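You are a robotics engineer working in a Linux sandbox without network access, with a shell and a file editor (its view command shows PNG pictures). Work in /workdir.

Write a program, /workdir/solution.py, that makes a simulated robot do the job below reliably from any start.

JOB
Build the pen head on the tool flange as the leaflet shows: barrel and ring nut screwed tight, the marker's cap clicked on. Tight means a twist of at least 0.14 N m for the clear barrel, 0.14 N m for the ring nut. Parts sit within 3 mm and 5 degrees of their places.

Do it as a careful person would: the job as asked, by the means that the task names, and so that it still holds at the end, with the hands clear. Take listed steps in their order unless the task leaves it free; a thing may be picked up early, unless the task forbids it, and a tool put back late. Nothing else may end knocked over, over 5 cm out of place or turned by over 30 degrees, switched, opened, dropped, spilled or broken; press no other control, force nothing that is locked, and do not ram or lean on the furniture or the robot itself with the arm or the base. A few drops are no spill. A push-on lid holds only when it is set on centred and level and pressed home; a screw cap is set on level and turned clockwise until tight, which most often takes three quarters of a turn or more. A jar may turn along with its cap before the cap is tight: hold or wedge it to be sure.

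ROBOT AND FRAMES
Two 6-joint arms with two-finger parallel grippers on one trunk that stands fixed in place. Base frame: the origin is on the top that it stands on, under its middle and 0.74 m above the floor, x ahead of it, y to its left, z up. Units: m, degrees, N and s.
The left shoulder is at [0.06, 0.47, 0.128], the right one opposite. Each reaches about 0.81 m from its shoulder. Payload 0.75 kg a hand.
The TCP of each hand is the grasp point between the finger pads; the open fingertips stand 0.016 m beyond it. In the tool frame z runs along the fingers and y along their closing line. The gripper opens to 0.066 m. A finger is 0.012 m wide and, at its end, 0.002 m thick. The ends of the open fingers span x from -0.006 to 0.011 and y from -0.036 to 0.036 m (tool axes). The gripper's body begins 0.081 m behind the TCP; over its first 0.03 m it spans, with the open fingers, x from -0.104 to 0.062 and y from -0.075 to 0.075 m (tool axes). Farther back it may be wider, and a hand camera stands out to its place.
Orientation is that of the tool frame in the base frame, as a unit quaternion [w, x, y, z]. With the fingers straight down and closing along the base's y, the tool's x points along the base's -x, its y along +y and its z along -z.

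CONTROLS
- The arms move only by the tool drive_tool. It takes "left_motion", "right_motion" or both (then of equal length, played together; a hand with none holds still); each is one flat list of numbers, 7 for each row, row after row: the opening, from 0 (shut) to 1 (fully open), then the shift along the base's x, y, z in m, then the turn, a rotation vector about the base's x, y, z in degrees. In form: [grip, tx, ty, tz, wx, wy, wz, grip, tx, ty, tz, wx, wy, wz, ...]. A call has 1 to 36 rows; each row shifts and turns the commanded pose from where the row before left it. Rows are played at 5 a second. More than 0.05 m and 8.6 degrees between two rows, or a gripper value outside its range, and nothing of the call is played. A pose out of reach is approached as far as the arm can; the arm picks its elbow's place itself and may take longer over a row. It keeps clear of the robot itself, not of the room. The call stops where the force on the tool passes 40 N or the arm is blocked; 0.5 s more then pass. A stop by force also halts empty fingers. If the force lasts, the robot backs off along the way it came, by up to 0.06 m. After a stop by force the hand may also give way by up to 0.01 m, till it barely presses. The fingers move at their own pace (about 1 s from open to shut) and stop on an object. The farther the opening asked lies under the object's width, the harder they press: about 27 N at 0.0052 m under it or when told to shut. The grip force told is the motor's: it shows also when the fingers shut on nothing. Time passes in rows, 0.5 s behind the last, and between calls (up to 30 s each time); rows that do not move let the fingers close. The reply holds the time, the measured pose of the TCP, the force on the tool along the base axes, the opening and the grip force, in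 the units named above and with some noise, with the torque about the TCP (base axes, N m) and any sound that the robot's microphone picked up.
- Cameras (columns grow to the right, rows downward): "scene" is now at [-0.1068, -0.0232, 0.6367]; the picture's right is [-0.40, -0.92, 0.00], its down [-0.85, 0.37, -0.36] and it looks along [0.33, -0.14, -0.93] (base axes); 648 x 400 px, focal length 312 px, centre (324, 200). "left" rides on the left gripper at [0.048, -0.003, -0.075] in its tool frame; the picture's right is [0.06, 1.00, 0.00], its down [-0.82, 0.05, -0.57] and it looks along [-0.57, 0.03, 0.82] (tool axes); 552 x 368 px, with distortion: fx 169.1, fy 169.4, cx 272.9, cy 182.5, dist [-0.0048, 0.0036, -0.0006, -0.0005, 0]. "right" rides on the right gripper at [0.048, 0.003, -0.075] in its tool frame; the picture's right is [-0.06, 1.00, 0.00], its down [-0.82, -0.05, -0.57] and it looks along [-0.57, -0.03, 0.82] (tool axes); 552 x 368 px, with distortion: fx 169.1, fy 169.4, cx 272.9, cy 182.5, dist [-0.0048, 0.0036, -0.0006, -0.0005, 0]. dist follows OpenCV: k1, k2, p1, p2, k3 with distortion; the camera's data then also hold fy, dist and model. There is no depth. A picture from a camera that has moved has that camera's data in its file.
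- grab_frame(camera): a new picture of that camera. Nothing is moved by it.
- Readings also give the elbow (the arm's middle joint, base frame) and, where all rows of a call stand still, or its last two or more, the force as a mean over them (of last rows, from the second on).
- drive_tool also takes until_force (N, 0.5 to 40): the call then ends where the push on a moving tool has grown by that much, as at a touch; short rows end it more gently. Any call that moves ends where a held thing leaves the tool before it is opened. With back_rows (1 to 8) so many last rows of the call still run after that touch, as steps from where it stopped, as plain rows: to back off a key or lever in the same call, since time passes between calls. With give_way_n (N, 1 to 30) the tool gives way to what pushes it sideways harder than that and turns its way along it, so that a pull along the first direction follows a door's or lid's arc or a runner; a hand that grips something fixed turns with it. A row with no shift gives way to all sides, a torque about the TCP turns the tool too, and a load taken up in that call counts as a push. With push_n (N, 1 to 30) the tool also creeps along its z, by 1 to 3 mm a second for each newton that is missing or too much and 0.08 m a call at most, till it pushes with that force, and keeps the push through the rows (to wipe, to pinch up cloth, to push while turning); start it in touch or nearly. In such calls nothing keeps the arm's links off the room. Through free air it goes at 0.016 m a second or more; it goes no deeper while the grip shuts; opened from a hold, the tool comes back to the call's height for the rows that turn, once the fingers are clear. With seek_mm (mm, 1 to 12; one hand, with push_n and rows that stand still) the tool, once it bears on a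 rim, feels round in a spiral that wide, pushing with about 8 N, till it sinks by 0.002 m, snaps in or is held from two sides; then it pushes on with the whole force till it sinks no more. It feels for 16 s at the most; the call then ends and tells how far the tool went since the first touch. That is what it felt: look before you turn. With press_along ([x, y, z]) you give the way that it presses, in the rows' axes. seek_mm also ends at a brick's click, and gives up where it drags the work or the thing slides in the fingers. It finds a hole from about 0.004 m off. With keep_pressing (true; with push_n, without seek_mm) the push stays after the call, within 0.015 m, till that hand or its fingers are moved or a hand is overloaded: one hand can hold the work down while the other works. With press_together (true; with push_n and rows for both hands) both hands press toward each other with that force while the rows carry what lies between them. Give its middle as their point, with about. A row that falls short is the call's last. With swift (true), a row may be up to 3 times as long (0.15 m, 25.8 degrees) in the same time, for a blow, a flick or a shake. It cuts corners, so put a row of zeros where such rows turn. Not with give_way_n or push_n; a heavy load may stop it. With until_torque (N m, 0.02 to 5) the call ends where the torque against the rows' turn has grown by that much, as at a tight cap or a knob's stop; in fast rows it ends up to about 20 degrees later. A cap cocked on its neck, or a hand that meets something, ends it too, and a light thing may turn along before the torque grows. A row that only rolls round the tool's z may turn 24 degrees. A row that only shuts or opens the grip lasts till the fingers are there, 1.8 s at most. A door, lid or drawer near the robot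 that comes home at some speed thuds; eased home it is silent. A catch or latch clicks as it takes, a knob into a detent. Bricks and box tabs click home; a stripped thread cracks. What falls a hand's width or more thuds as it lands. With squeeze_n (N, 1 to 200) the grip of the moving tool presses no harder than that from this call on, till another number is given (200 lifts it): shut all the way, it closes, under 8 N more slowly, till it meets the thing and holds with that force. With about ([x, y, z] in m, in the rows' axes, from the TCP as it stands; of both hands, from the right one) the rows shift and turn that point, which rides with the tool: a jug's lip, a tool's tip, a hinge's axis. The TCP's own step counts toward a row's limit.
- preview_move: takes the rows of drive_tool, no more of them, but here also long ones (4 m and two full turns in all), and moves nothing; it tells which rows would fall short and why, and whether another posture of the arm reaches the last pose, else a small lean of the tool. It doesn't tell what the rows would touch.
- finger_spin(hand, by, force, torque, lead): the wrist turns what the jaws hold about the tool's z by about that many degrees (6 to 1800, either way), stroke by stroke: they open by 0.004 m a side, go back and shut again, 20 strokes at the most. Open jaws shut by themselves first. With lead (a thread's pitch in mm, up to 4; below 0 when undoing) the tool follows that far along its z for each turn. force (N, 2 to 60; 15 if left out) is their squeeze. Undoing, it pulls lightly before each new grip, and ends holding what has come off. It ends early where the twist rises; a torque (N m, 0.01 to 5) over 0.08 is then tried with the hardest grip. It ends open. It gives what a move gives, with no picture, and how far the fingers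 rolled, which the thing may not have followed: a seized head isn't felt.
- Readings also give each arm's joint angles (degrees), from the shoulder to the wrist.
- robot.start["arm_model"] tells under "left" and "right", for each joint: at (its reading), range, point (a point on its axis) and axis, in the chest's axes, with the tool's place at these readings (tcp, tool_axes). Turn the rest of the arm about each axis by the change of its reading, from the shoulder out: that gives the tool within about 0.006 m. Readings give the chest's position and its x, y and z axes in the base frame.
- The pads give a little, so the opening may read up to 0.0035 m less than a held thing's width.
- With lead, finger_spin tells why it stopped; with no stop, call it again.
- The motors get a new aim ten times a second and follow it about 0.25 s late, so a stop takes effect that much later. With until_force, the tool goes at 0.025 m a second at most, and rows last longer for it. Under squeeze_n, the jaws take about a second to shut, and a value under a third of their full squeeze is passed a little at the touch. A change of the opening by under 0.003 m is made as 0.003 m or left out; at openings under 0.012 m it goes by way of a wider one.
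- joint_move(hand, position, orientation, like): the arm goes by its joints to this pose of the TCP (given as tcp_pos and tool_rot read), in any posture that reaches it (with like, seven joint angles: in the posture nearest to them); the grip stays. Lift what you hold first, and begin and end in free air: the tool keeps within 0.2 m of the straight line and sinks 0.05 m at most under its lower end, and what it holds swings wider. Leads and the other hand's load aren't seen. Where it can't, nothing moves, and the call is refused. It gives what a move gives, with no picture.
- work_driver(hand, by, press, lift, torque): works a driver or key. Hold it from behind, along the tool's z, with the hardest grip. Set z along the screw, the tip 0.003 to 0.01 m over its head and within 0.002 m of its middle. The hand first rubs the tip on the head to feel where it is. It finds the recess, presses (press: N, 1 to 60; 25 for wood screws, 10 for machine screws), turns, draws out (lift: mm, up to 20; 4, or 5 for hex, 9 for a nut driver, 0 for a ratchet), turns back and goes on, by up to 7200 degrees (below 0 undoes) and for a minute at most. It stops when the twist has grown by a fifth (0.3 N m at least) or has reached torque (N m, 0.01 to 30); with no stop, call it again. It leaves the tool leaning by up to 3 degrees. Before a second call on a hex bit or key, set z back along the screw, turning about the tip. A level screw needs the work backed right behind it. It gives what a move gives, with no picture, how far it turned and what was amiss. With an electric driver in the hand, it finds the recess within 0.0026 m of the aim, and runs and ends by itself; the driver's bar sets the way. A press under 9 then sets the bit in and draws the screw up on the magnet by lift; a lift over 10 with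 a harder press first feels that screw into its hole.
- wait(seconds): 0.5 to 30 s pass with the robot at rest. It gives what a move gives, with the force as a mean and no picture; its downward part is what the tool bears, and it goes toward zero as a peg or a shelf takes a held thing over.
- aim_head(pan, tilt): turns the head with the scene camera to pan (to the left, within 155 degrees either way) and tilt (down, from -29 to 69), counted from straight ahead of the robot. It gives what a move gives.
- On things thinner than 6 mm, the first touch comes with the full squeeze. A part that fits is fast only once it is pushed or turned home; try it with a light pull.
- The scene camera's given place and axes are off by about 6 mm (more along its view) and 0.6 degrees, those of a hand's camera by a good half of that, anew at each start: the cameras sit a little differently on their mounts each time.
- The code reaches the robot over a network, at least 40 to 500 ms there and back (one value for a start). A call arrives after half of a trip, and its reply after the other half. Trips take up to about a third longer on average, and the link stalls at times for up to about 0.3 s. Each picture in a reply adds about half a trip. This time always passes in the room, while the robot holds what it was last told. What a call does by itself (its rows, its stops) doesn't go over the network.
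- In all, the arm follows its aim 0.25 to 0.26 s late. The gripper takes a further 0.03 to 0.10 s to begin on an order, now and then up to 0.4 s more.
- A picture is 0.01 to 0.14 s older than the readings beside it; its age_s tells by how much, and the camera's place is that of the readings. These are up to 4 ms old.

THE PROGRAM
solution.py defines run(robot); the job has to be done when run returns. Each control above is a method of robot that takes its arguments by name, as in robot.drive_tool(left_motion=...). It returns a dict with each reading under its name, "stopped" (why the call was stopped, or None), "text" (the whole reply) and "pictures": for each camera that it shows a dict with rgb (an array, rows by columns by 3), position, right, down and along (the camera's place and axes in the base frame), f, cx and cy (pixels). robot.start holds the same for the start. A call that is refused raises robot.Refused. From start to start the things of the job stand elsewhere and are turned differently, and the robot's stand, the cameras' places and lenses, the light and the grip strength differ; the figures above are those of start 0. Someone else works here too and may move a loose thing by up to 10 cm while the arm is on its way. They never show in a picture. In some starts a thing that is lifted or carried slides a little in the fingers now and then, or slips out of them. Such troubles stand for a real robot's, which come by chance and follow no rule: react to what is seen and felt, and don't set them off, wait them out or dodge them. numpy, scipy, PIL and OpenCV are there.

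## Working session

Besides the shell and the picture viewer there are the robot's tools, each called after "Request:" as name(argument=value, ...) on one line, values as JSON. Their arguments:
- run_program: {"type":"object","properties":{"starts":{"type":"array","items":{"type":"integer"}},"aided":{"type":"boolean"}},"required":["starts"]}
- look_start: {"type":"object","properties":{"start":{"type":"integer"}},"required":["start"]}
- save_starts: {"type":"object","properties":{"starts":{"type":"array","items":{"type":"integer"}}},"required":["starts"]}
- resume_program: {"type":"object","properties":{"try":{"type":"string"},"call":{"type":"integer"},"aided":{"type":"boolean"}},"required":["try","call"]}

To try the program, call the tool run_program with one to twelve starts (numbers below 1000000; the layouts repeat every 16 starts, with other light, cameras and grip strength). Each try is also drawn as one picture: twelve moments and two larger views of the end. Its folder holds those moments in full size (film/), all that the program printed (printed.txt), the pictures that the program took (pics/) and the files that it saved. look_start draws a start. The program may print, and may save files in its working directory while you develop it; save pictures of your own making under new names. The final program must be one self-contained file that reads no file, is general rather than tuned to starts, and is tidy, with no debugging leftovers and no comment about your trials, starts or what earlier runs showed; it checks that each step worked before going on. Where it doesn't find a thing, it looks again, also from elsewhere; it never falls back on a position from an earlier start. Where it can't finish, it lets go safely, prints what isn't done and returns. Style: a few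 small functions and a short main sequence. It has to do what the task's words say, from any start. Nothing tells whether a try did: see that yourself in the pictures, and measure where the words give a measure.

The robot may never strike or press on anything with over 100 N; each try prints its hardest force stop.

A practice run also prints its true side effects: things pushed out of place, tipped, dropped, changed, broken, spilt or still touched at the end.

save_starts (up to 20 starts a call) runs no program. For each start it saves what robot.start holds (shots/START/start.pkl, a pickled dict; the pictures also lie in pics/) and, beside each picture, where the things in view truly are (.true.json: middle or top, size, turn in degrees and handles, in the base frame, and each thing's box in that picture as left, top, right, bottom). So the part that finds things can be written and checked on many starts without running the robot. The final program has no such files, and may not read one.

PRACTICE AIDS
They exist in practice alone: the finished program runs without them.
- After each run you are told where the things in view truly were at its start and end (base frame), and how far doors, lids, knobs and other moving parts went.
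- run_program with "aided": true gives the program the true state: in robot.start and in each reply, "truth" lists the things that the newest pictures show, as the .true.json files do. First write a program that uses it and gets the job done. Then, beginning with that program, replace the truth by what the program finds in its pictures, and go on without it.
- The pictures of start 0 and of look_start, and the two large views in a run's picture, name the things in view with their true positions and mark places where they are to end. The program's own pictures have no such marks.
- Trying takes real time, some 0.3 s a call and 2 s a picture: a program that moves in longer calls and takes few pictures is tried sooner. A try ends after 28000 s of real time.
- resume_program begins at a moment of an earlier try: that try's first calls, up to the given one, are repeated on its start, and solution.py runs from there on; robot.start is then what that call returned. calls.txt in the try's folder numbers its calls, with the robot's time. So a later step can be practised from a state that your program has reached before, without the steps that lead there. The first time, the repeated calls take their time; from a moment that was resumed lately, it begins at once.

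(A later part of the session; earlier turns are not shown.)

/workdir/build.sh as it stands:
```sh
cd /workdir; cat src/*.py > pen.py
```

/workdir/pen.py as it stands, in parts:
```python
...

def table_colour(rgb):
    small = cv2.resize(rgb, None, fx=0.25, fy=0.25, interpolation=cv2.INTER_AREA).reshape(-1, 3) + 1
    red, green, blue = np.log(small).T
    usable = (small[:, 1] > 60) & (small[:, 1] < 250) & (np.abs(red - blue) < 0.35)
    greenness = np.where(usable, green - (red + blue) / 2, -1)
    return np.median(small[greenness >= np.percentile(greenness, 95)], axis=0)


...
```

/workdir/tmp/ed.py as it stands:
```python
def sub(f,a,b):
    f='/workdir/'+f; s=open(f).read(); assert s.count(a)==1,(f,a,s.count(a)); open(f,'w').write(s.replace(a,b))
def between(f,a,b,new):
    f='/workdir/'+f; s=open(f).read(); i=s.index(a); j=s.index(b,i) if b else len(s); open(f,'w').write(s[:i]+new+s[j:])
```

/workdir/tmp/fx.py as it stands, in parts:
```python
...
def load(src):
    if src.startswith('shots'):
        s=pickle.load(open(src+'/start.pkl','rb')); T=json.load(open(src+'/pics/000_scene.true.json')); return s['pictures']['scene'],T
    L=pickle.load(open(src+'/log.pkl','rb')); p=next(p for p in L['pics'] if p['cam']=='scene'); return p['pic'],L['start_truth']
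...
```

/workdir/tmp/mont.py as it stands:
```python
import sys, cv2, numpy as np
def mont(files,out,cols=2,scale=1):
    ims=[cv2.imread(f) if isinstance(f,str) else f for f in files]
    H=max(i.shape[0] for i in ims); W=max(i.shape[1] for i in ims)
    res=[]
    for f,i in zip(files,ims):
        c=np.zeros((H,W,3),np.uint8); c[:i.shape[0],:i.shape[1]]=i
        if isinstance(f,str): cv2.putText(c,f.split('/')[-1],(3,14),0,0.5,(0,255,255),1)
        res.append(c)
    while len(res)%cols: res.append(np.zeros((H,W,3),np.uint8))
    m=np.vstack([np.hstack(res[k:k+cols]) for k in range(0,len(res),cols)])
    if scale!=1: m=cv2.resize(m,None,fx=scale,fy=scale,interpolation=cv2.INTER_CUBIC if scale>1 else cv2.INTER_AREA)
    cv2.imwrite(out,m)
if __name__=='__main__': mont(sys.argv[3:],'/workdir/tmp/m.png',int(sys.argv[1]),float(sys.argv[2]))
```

```bash
cd /workdir && python3 - <<'E'
import sys; sys.path.insert(0,'tmp')
from ed import sub
sub('src/d_vision.py','''def table_colour(rgb):
    small''','''def table_colour(rgb):
    """The greenest common colour in a picture, short of the marker's vivid green."""
    small''')
sub('src/d_vision.py','''    usable = (small[:, 1] > 60) & (small[:, 1] < 250) & (np.abs(red - blue) < 0.35)
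    greenness = np.where(usable, green - (red + blue) / 2, -1)
''','''    greenness = green - (red + blue) / 2
    greenness[(small[:, 1] <= 60) | (small[:, 1] >= 250) | (np.abs(red - blue) >= 0.35) | (greenness >= 0.25)] = -1
''')
E
sh build.sh; python3 tmp/sr.py 068 | cut -c1-160 | head -3; python3 - <<'E'
import sys; sys.path[:0]=['/workdir']
import pen,cv2,numpy as np,pickle
R=pickle.load(open('/workdir/tmp/tc.pkl','rb'))
d=[]
for r in R[::12]+[r for r in R if '067_start900/pics/060' in r[0]]:
    c=pen.table_colour(cv2.imread(r[0])[:,:,::-1].astype(np.float32)); d.append(np.abs(np.log(c/r[1])).max())
print(len(d),np.percentile(d[:-1],[50,90,99,100]).round(4),d[-1])
E
cp pen.py solution.py; cp pen.py old/solution_069.py
```

```text
spring 6 [0.79 0.8  0.8  0.81 0.83] moved [np.float64(0.0)]
plunger 3 [1.24 1.24 1.24 1.24 1.25] moved []
barrel 4 [0.66 0.69 0.74 0.82 1.22] moved []
405 [0.     0.     0.0025 0.0057] 0.12337898
```

Request:
run_program(starts=[912,913,914,915,916,917,918,919,920,921,922,923])

```text
start 912: the program ran to its end; ended at 1023 s after 764 calls; force stops 0; side effects: none; picture: runs/069_start912/film.png
truly, at the start (base frame, m): long spring middle [0.098, 0.143, 0.012], turned 157.0 degrees; brass plunger middle [-0.004, 0.174, 0.012], turned -79.0 degrees; purple ink marker middle [0.147, -0.2, 0.068], turned -90.0 degrees; guide bush middle [0.03, -0.221, 0.008], turned 104.0 degrees; clear barrel middle [0.185, -0.08, 0.017], turned -49.0 degrees; ring nut middle [0.013, -0.129, 0.01], turned 75.0 degrees; purple marker cap middle [0.148, -0.26, 0.057], turned -90.0 degrees; leaflet middle [0.342, -0.027, 0.133], turned -91.0 degrees
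truly, at the end (base frame, m): long spring middle [0.117, -0.03, 0.044], turned -152.0 degrees; brass plunger middle [0.117, -0.03, 0.068], turned -12.0 degrees; purple ink marker middle [0.117, -0.03, 0.126], turned -130.0 degrees; clear barrel middle [0.117, -0.03, 0.072], turned -6.0 degrees; ring nut middle [0.117, -0.03, 0.125], turned 45.0 degrees; purple marker cap middle [0.118, -0.03, 0.179], turned -90.0 degrees; leaflet middle [0.342, -0.027, 0.133], turned -91.0 degrees; light switch rocker middle [0.435, -0.63, 0.403], turned to 7.0 degrees (shut -7.0, open 7.0)
truly, parts that move: light switch rocker turns from -7 (shut) to 7 (open) degrees: 7 at the start, 7 to 7 on the way, 7 at the end
The pen head is built.

start 913: the program ran to its end; ended at 1107 s after 715 calls; force stops 0; side effects: none; picture: runs/069_start913/film.png
truly, at the start (base frame, m): long spring middle [0.079, -0.071, 0.012], turned -80.0 degrees; brass plunger middle [0.139, 0.134, 0.012], turned 120.0 degrees; purple ink marker middle [0.147, -0.15, 0.068], turned -90.0 degrees; guide bush middle [0.005, -0.121, 0.008], turned 152.0 degrees; clear barrel middle [0.18, -0.063, 0.017], turned 93.0 degrees; ring nut middle [0.181, -0.323, 0.01], turned 21.0 degrees; purple marker cap middle [0.148, -0.21, 0.057], turned -90.0 degrees
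truly, at the end (base frame, m): long spring middle [0.117, 0.02, 0.044], turned -149.0 degrees; brass plunger middle [0.117, 0.021, 0.068], turned 159.0 degrees; purple ink marker middle [0.117, 0.02, 0.126], turned -133.0 degrees; clear barrel middle [0.117, 0.02, 0.072], turned 100.0 degrees; ring nut middle [0.117, 0.02, 0.125], turned 1.0 degrees; purple marker cap middle [0.118, 0.02, 0.179], turned -89.0 degrees; leaflet middle [0.345, 0.057, 0.133], turned -91.0 degrees; light switch rocker middle [0.435, -0.58, 0.403], turned to 7.0 degrees (shut -7.0, open 7.0)
truly, parts that move: light switch rocker turns from -7 (shut) to 7 (open) degrees: 7 at the start, 7 to 7 on the way, 7 at the end
The pen head is built.

start 914: the program ran to its end; ended at 1021 s after 725 calls; force stops 0; side effects: none; picture: runs/069_start914/film.png
truly, at the start (base frame, m): long spring middle [0.076, 0.318, 0.012], turned 145.0 degrees; brass plunger middle [0.147, 0.22, 0.012], turned -133.0 degrees; purple ink marker middle [0.147, -0.2, 0.068], turned -90.0 degrees; guide bush middle [0.068, -0.232, 0.008], turned -48.0 degrees; clear barrel middle [0.072, 0.184, 0.017], turned 60.0 degrees; ring nut middle [-0.007, -0.216, 0.01], turned -52.0 degrees; purple marker cap middle [0.148, -0.26, 0.057], turned -90.0 degrees; leaflet middle [0.31, -0.043, 0.133], turned -95.0 degrees
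truly, at the end (base frame, m): long spring middle [0.116, -0.03, 0.044], turned -168.0 degrees; brass plunger middle [0.117, -0.03, 0.068], turned -102.0 degrees; purple ink marker middle [0.117, -0.03, 0.126], turned -124.0 degrees; clear barrel middle [0.117, -0.03, 0.072], turned -12.0 degrees; ring nut middle [0.117, -0.03, 0.125], turned -121.0 degrees; purple marker cap middle [0.118, -0.03, 0.179], turned -90.0 degrees; leaflet middle [0.31, -0.043, 0.133], turned -95.0 degrees; light switch rocker middle [0.435, -0.63, 0.403], turned to 7.0 degrees (shut -7.0, open 7.0)
truly, parts that move: light switch rocker turns from -7 (shut) to 7 (open) degrees: 7 at the start, 7 to 7 on the way, 7 at the end
The pen head is built.

start 915: the program ran to its end; ended at 1090 s after 768 calls; force stops 0; side effects: none; picture: runs/069_start915/film.png
truly, at the start (base frame, m): long spring middle [0.165, 0.144, 0.012], turned -50.0 degrees; brass plunger middle [0.074, 0.177, 0.012], turned -16.0 degrees; purple ink marker middle [0.147, -0.2, 0.068], turned -90.0 degrees; guide bush middle [0.16, -0.13, 0.008], turned -134.0 degrees; clear barrel middle [0.057, -0.162, 0.017], turned -147.0 degrees; ring nut middle [-0.033, -0.19, 0.01], turned 11.0 degrees; purple marker cap middle [0.148, -0.26, 0.057], turned -90.0 degrees; leaflet middle [0.338, -0.03, 0.133], turned -90.0 degrees
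truly, at the end (base frame, m): long spring middle [0.117, -0.03, 0.044], turned -11.0 degrees; brass plunger middle [0.117, -0.029, 0.068], turned 48.0 degrees; purple ink marker middle [0.117, -0.03, 0.126], turned -133.0 degrees; clear barrel middle [0.117, -0.03, 0.072], turned 46.0 degrees; ring nut middle [0.117, -0.03, 0.125], turned -68.0 degrees; purple marker cap middle [0.118, -0.031, 0.179], turned -91.0 degrees; leaflet middle [0.338, -0.03, 0.133], turned -90.0 degrees; light switch rocker middle [0.435, -0.63, 0.403], turned to 7.0 degrees (shut -7.0, open 7.0)
truly, parts that move: light switch rocker turns from -7 (shut) to 7 (open) degrees: 7 at the start, 7 to 7 on the way, 7 at the end
Setback: the barrel slipped out of the fingers.
The pen head is built.

start 916: the program ran to its end; ended at 1052 s after 717 calls; force stops 0; side effects: none; picture: runs/069_start916/film.png
truly, at the start (base frame, m): long spring middle [0.086, -0.136, 0.012], turned 104.0 degrees; brass plunger middle [0.139, 0.176, 0.012], turned 139.0 degrees; purple ink marker middle [0.147, -0.2, 0.068], turned -90.0 degrees; guide bush middle [0.062, -0.274, 0.008], turned -143.0 degrees; clear barrel middle [0.046, 0.136, 0.017], turned -32.0 degrees; ring nut middle [0.064, -0.189, 0.01], turned 105.0 degrees; purple marker cap middle [0.148, -0.26, 0.057], turned -90.0 degrees
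truly, at the end (base frame, m): long spring middle [0.117, -0.03, 0.044], turned 54.0 degrees; brass plunger middle [0.117, -0.029, 0.068], turned -172.0 degrees; purple ink marker middle [0.117, -0.03, 0.126], turned -132.0 degrees; clear barrel middle [0.117, -0.03, 0.072], turned 91.0 degrees; ring nut middle [0.117, -0.03, 0.125], turned 45.0 degrees; purple marker cap middle [0.118, -0.03, 0.179], turned -90.0 degrees; leaflet middle [0.293, 0.011, 0.133], turned -85.0 degrees; light switch rocker middle [0.435, -0.63, 0.403], turned to 7.0 degrees (shut -7.0, open 7.0)
truly, parts that move: light switch rocker turns from -7 (shut) to 7 (open) degrees: 7 at the start, 7 to 7 on the way, 7 at the end
The pen head is built.

start 917: the program ran to its end; ended at 1018 s after 725 calls; force stops 0; side effects: none; picture: runs/069_start917/film.png
truly, at the start (base frame, m): long spring middle [0.192, 0.109, 0.012], turned -17.0 degrees; brass plunger middle [0.039, 0.226, 0.012], turned 16.0 degrees; purple ink marker middle [0.147, -0.2, 0.068], turned -90.0 degrees; guide bush middle [0.198, -0.008, 0.008], turned -20.0 degrees; clear barrel middle [0.168, -0.094, 0.017], turned 17.0 degrees; ring nut middle [0.035, -0.188, 0.01], turned -69.0 degrees; purple marker cap middle [0.148, -0.26, 0.057], turned -90.0 degrees; leaflet middle [0.336, -0.04, 0.133], turned -91.0 degrees
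truly, at the end (base frame, m): long spring middle [0.117, -0.03, 0.044], turned 8.0 degrees; brass plunger middle [0.117, -0.03, 0.068], turned 84.0 degrees; purple ink marker middle [0.117, -0.03, 0.126], turned -130.0 degrees; clear barrel middle [0.117, -0.03, 0.072], turned -95.0 degrees; ring nut middle [0.117, -0.03, 0.125], turned -140.0 degrees; purple marker cap middle [0.118, -0.03, 0.179], turned -90.0 degrees; leaflet middle [0.336, -0.04, 0.133], turned -91.0 degrees; light switch rocker middle [0.435, -0.63, 0.403], turned to 7.0 degrees (shut -7.0, open 7.0)
truly, parts that move: light switch rocker turns from -7 (shut) to 7 (open) degrees: 7 at the start, 7 to 7 on the way, 7 at the end
The pen head is built.

start 918: the program ran to its end; ended at 1266 s after 802 calls; force stops 0; side effects: none; picture: runs/069_start918/film.png
truly, at the start (base frame, m): long spring middle [0.054, 0.278, 0.012], turned 118.0 degrees; brass plunger middle [-0.056, 0.161, 0.012], turned 116.0 degrees; purple ink marker middle [0.147, -0.15, 0.068], turned -90.0 degrees; guide bush middle [0.013, -0.188, 0.008], turned -97.0 degrees; clear barrel middle [0.105, 0.093, 0.017], turned -8.0 degrees; ring nut middle [-0.014, -0.103, 0.01], turned -130.0 degrees; purple marker cap middle [0.148, -0.21, 0.057], turned -90.0 degrees; leaflet middle [0.312, -0.102, 0.133], turned -91.0 degrees
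truly, at the end (base frame, m): long spring middle [0.116, 0.02, 0.044], turned -172.0 degrees; brass plunger middle [0.118, 0.02, 0.068], turned -159.0 degrees; purple ink marker middle [0.117, 0.02, 0.126], turned -135.0 degrees; clear barrel middle [0.117, 0.02, 0.072], turned 88.0 degrees; ring nut middle [0.117, 0.02, 0.125], turned 1.0 degrees; purple marker cap middle [0.118, 0.02, 0.179], turned -90.0 degrees; leaflet middle [0.312, -0.102, 0.133], turned -91.0 degrees; light switch rocker middle [0.435, -0.58, 0.403], turned to 7.0 degrees (shut -7.0, open 7.0)
truly, parts that move: light switch rocker turns from -7 (shut) to 7 (open) degrees: 7 at the start, 7 to 7 on the way, 7 at the end
The pen head is built.

start 919: the program ran to its end; ended at 1114 s after 726 calls; force stops 0; side effects: none; picture: runs/069_start919/film.png
truly, at the start (base frame, m): long spring middle [0.19, -0.111, 0.012], turned 101.0 degrees; brass plunger middle [-0.045, -0.203, 0.012], turned -53.0 degrees; purple ink marker middle [0.147, -0.2, 0.068], turned -90.0 degrees; guide bush middle [0.164, 0.051, 0.008], turned 138.0 degrees; clear barrel middle [0.036, 0.162, 0.017], turned -52.0 degrees; ring nut middle [0.003, -0.125, 0.01], turned 60.0 degrees; purple marker cap middle [0.148, -0.26, 0.057], turned -90.0 degrees; leaflet middle [0.323, -0.016, 0.133], turned -90.0 degrees
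truly, at the end (base frame, m): long spring middle [0.117, -0.03, 0.044], turned 25.0 degrees; brass plunger middle [0.118, -0.03, 0.068], turned 176.0 degrees; purple ink marker middle [0.118, -0.03, 0.126], turned -141.0 degrees; clear barrel middle [0.117, -0.03, 0.072], turned -67.0 degrees; ring nut middle [0.117, -0.03, 0.125], turned 29.0 degrees; purple marker cap middle [0.119, -0.03, 0.179], turned -89.0 degrees; leaflet middle [0.323, -0.016, 0.133], turned -90.0 degrees; light switch rocker middle [0.435, -0.63, 0.403], turned to 7.0 degrees (shut -7.0, open 7.0)
truly, parts that move: light switch rocker turns from -7 (shut) to 7 (open) degrees: 7 at the start, 7 to 7 on the way, 7 at the end
The pen head is built.

start 920: the program ran to its end; ended at 1315 s after 774 calls; force stops 0; side effects: none; picture: runs/069_start920/film.png
truly, at the start (base frame, m): long spring middle [0.077, -0.105, 0.012], turned 62.0 degrees; brass plunger middle [-0.033, 0.165, 0.012], turned 55.0 degrees; purple ink marker middle [0.147, -0.15, 0.068], turned -90.0 degrees; guide bush middle [0.189, -0.186, 0.008], turned -14.0 degrees; clear barrel middle [0.19, 0.008, 0.017], turned -97.0 degrees; ring nut middle [0.185, 0.135, 0.01], turned 21.0 degrees; purple marker cap middle [0.148, -0.21, 0.057], turned -90.0 degrees; leaflet middle [0.344, 0.049, 0.133], turned -92.0 degrees
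truly, at the end (base frame, m): long spring middle [0.117, 0.02, 0.044], turned -7.0 degrees; brass plunger middle [0.116, 0.02, 0.068], turned 135.0 degrees; purple ink marker middle [0.117, 0.02, 0.126], turned -133.0 degrees; clear barrel middle [0.117, 0.02, 0.072], turned 13.0 degrees; ring nut middle [0.117, 0.02, 0.125], turned -104.0 degrees; purple marker cap middle [0.118, 0.02, 0.179], turned -90.0 degrees; leaflet middle [0.344, 0.049, 0.133], turned -92.0 degrees; light switch rocker middle [0.435, -0.58, 0.403], turned to 7.0 degrees (shut -7.0, open 7.0)
truly, parts that move: light switch rocker turns from -7 (shut) to 7 (open) degrees: 7 at the start, 7 to 7 on the way, 7 at the end
The pen head is built.

start 921: the program ran to its end; ended at 1653 s after 2073 calls; force stops 0; side effects: none; picture: runs/069_start921/film.png
truly, at the start (base frame, m): long spring middle [0.135, 0.184, 0.012], turned -130.0 degrees; brass plunger middle [0.088, 0.107, 0.012], turned 111.0 degrees; purple ink marker middle [0.147, -0.2, 0.068], turned -90.0 degrees; guide bush middle [0.158, 0.081, 0.008], turned 36.0 degrees; clear barrel middle [0.088, -0.15, 0.017], turned -65.0 degrees; ring nut middle [0.108, -0.358, 0.01], turned 6.0 degrees; purple marker cap middle [0.148, -0.26, 0.057], turned -90.0 degrees; leaflet middle [0.348, -0.01, 0.133], turned -89.0 degrees
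truly, at the end (base frame, m): long spring middle [0.117, -0.03, 0.044], turned -125.0 degrees; brass plunger middle [0.118, -0.03, 0.068], turned 164.0 degrees; purple ink marker middle [0.117, -0.029, 0.126], turned -132.0 degrees; clear barrel middle [0.117, -0.03, 0.072], turned 4.0 degrees; ring nut middle [0.117, -0.03, 0.125], turned 154.0 degrees; purple marker cap middle [0.118, -0.029, 0.179], turned -90.0 degrees; light switch rocker middle [0.435, -0.63, 0.403], turned to 7.0 degrees (shut -7.0, open 7.0); leaflet middle [0.348, -0.01, 0.133], turned -89.0 degrees
truly, parts that move: light switch rocker turns from -7 (shut) to 7 (open) degrees: 7 at the start, 7 to 7 on the way, 7 at the end
Setback: the spring is no longer where it was seen.
The pen head is built.

start 922: the program ran to its end; ended at 996 s after 734 calls; force stops 0; side effects: none; picture: runs/069_start922/film.png
truly, at the start (base frame, m): long spring middle [0.033, 0.201, 0.012], turned -143.0 degrees; brass plunger middle [0.081, -0.203, 0.012], turned 161.0 degrees; purple ink marker middle [0.147, -0.2, 0.068], turned -90.0 degrees; guide bush middle [0.205, 0.042, 0.008], turned -88.0 degrees; clear barrel middle [0.105, 0.096, 0.017], turned -65.0 degrees; ring nut middle [0.205, -0.326, 0.01], turned -41.0 degrees; purple marker cap middle [0.148, -0.26, 0.057], turned -90.0 degrees; leaflet middle [0.345, -0.027, 0.133], turned -91.0 degrees
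truly, at the end (base frame, m): long spring middle [0.117, -0.03, 0.044], turned -85.0 degrees; brass plunger middle [0.117, -0.029, 0.068], turned 94.0 degrees; purple ink marker middle [0.117, -0.03, 0.126], turned -142.0 degrees; clear barrel middle [0.117, -0.03, 0.072], turned 69.0 degrees; ring nut middle [0.117, -0.03, 0.125], turned -48.0 degrees; purple marker cap middle [0.118, -0.03, 0.179], turned -89.0 degrees; leaflet middle [0.345, -0.027, 0.133], turned -91.0 degrees; light switch rocker middle [0.435, -0.63, 0.403], turned to 7.0 degrees (shut -7.0, open 7.0)
truly, parts that move: light switch rocker turns from -7 (shut) to 7 (open) degrees: 7 at the start, 7 to 7 on the way, 7 at the end
Setback: the plunger is no longer where it was seen.
The pen head is built.

start 923: the program ran to its end; ended at 1086 s after 747 calls; force stops 0; side effects: none; picture: runs/069_start923/film.png
truly, at the start (base frame, m): long spring middle [0.023, 0.102, 0.012], turned 55.0 degrees; brass plunger middle [0.049, 0.261, 0.012], turned -1.0 degrees; purple ink marker middle [0.147, -0.2, 0.068], turned -90.0 degrees; guide bush middle [-0.028, -0.084, 0.008], turned -31.0 degrees; clear barrel middle [0.111, 0.109, 0.017], turned 160.0 degrees; ring nut middle [0.052, -0.167, 0.01], turned 40.0 degrees; purple marker cap middle [0.148, -0.26, 0.057], turned -90.0 degrees; leaflet middle [0.339, -0.085, 0.133], turned -91.0 degrees
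truly, at the end (base frame, m): long spring middle [0.117, -0.03, 0.044], turned 95.0 degrees; brass plunger middle [0.118, -0.03, 0.068], turned 60.0 degrees; purple ink marker middle [0.118, -0.03, 0.126], turned -130.0 degrees; clear barrel middle [0.117, -0.03, 0.072], turned -47.0 degrees; ring nut middle [0.117, -0.03, 0.125], turned 175.0 degrees; purple marker cap middle [0.119, -0.03, 0.179], turned -90.0 degrees; leaflet middle [0.339, -0.085, 0.133], turned -91.0 degrees; light switch rocker middle [0.435, -0.63, 0.403], turned to 7.0 degrees (shut -7.0, open 7.0)
truly, parts that move: light switch rocker turns from -7 (shut) to 7 (open) degrees: 7 at the start, 7 to 7 on the way, 7 at the end
The pen head is built.
```

```bash
cd /workdir; cat > tmp/fin.py <<'E'
import sys,glob,json,cv2,numpy as np; sys.path[:0]=['/workdir/tmp']
from mont import mont
def crop(f,P,half):
    j=json.load(open(f[:-3]+'json')); d=np.array(P)-j['position']; z=d@j['along']; u=j['cx']+j['f']*(d@j['right'])/z; v=j['cy']+j['f']*(d@j['down'])/z
    h=half*j['f']/z; im=cv2.imread(f); s=200/(2*h)
    return cv2.warpAffine(im,np.array([[s,0,100-u*s],[0,s,100-v*s]]),(200,200),flags=cv2.INTER_CUBIC)[::-1,::-1].copy(), np.degrees(np.arcsin(-j['along'][2])), j['position']
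a=[];b=[]
for r in sorted(glob.glob('runs/069_*')):
    y=0.02 if int(r[-3:])%16 in (1,6,8,14) else -0.03
    F=sorted(glob.glob(r+'/pics/*.png'),key=lambda f:int(f.split('/')[-1].split('_')[0]))
    sc=[i for i,f in enumerate(F) if 'scene' in f]
    side=lambda fs:max(fs,key=lambda f:abs(json.load(open(f[:-3]+'json'))['position'][1]-y))
    im=crop(side(F[sc[-2]-2:sc[-2]]),[0.117,y,0.12],0.06)[0]; cv2.putText(im,r[-3:]+' bush',(3,14),0,.5,(0,255,255),1); a.append(im)
    im=crop(side(F[-2:]),[0.117,y,0.13],0.1)[0]; cv2.putText(im,r[-3:]+' end',(3,14),0,.5,(0,255,255),1); b.append(im)
mont(a+b,'tmp/m.png',6)
ims=[]
for r,k in (('921',(2,3)),('922',(3,4)),('915',(4,5))):
    F=sorted(glob.glob(f'runs/069_start{r}/pics/*scene.png'),key=lambda f:int(f.split('/')[-1].split('_')[0]))
    ims+=[F[i] for i in k]
mont(ims,'tmp/m2.png',2,0.85)
E
python3 tmp/fin.py; cmp solution.py runs/069_start912/solution.py && echo same
```

```text
same
```

View /workdir/tmp/m.png

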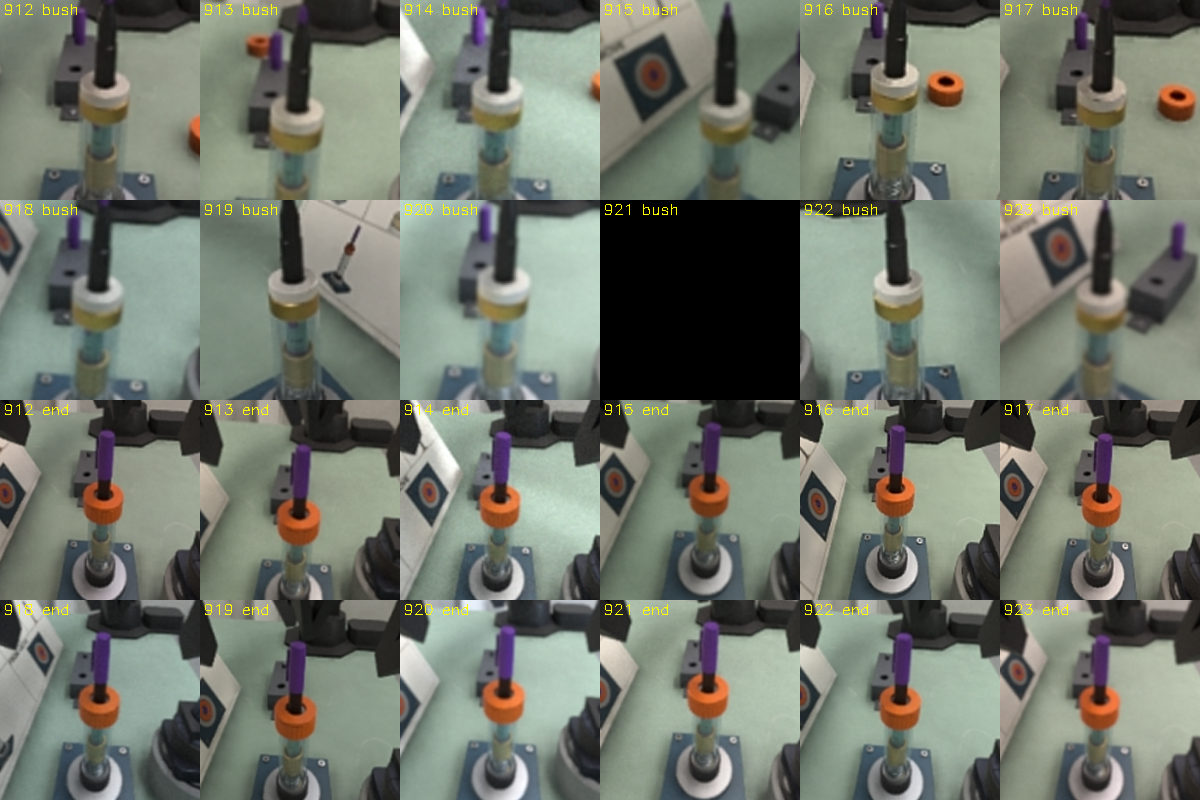

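View /workdir/tmp/m2.png

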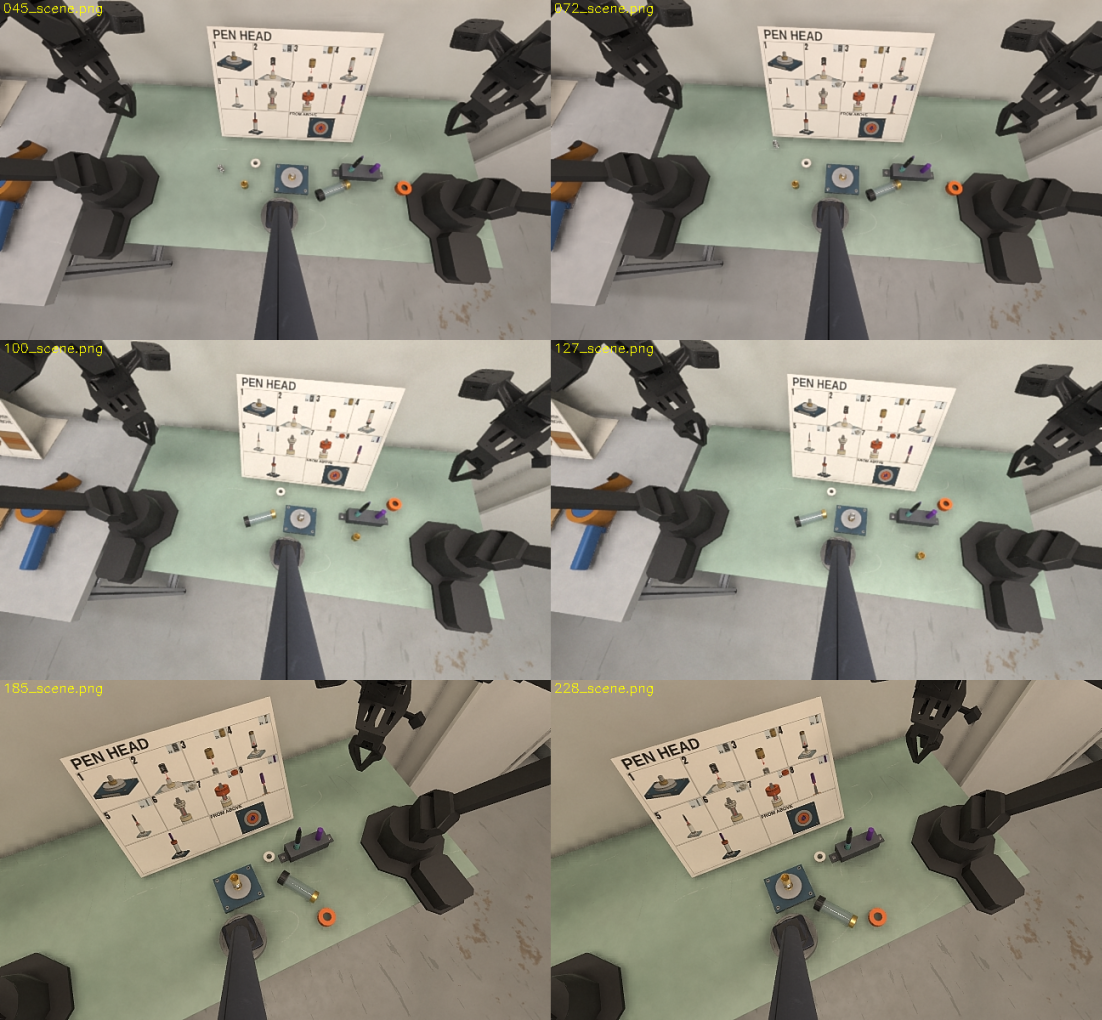

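```bash
cd /workdir && python3 - <<'E'
import sys,glob,json,cv2,numpy as np; sys.path[:0]=['/workdir/tmp']
from mont import mont
src=open('tmp/fin.py').read().split('a=[];b=[]')[0]; exec(src)
F=sorted(glob.glob('runs/069_start921/pics/*.png'),key=lambda f:int(f.split('/')[-1].split('_')[0]))
sc=[i for i,f in enumerate(F) if 'scene' in f]; print([f.split('/')[-1] for f in F[sc[-4]:]])
ims=[cv2.resize(crop(f,[0.117,-0.03,0.12],0.06)[0],(340,340)) for f in F[sc[-3]-2:sc[-3]]]+[cv2.resize(cv2.imread(F[i]),(551,340)) for i in sc[-3:-1]]
mont(ims,'tmp/m.png',2)
E
cmp solution.py pen.py && grep -n "#" solution.py | grep -v "# ---" | cut -c1-170
```

```text
['501_scene.png', '506_left.png', '513_left.png', '536_left.png', '537_right.png', '548_left.png', '549_right.png', '563_left.png', '564_right.png', '589_left.png', '590_right.png', '598_scene.png', '1376_right.png', '1872_right.png', '1905_scene.png', '1909_right.png', '1912_right.png', '1919_right.png', '1925_right.png', '1945_left.png', '1946_right.png', '1952_left.png', '1953_right.png', '1967_left.png', '1968_right.png', '1971_left.png', '1972_right.png', '2056_left.png', '2057_right.png', '2065_scene.png', '2070_right.png', '2074_right.png', '2093_left.png', '2094_right.png', '2100_left.png', '2101_right.png', '2125_left.png', '2126_right.png']
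107:FRICTION_BAND = np.array([0.3, 0.65, 0.35, 0, 0, 0]) * DEG  # how far each joint stays behind its aim
347:SLOTS = {'marker': (0, 30, 4), 'cap': (0, -30, 34)}  # where the stand holds its parts
360:# For each material, the mix of red, green and blue in which it stands out; with none, any change of colour counts.
628:        self.laid = np.zeros(3)  # the way that it pointed when it was last laid down
795:# Sideways offset from the flange, height, yaw and pitch of the calibration views.
823:# A way to go about a task: how well it is liked, the arm, the poses that it passes and the opening that it needs.
825:LIKELY = 0.3  # the least score at which a part counts as seen
827:# The flange, the stand with its parts and the leaflet, each with the region (middle in m, spans in mm) searched for it.
900:        for height in (0.1, 0.14, 0.19, 0.23, 0.27)[0 if arm.load else 1:]:  # a load is carried low, in case it falls
1014:        self.overviews[1:] = [self.overview()]  # the first is kept
1033:PAD_MIDDLE = 2 * MM  # along the tool's x
1034:FINGERTIP = 17 * MM  # along the tool's z
1035:PLAY = 14 * MM  # how much wider than a part the fingers open
1036:LEAN = 12.5 * DEG  # a part in line with the fingers to within this can be set in
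1122:    if is_buried or score < LIKELY * (2 if part.colour == 'white' else 1):  # any patch of light is white
1362:    if part.name == 'spring' and part.axis[2] < -0.5:  # its ends are alike
1443:    if part.name == 'plunger':  # nothing guides it on the spring
```

View /workdir/tmp/m.png

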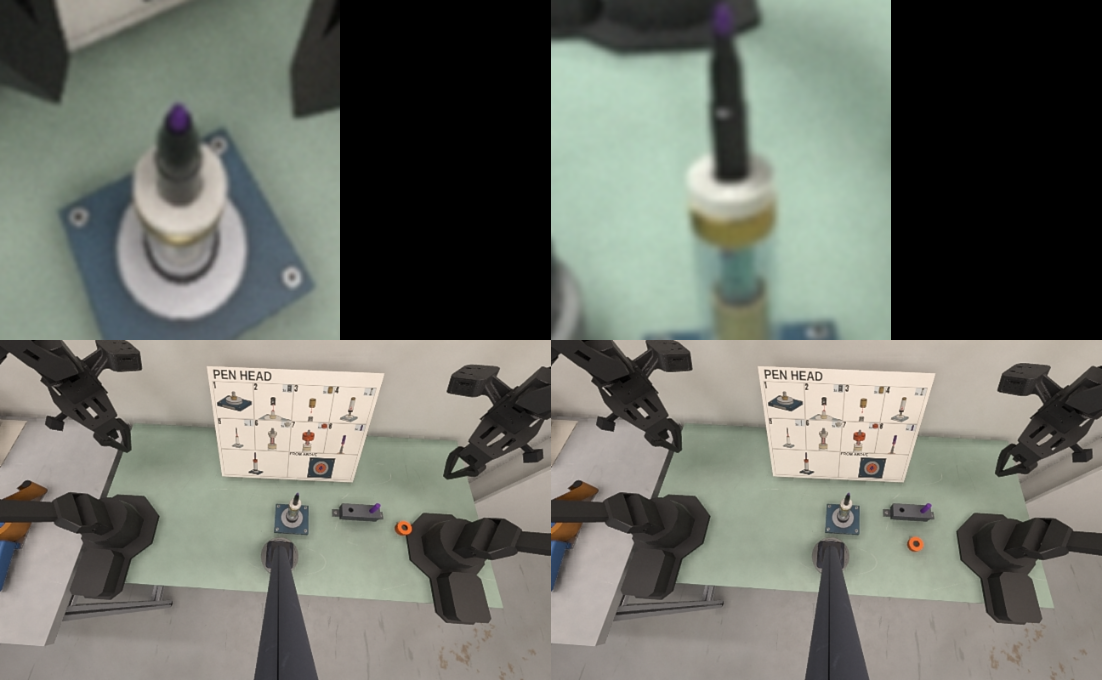

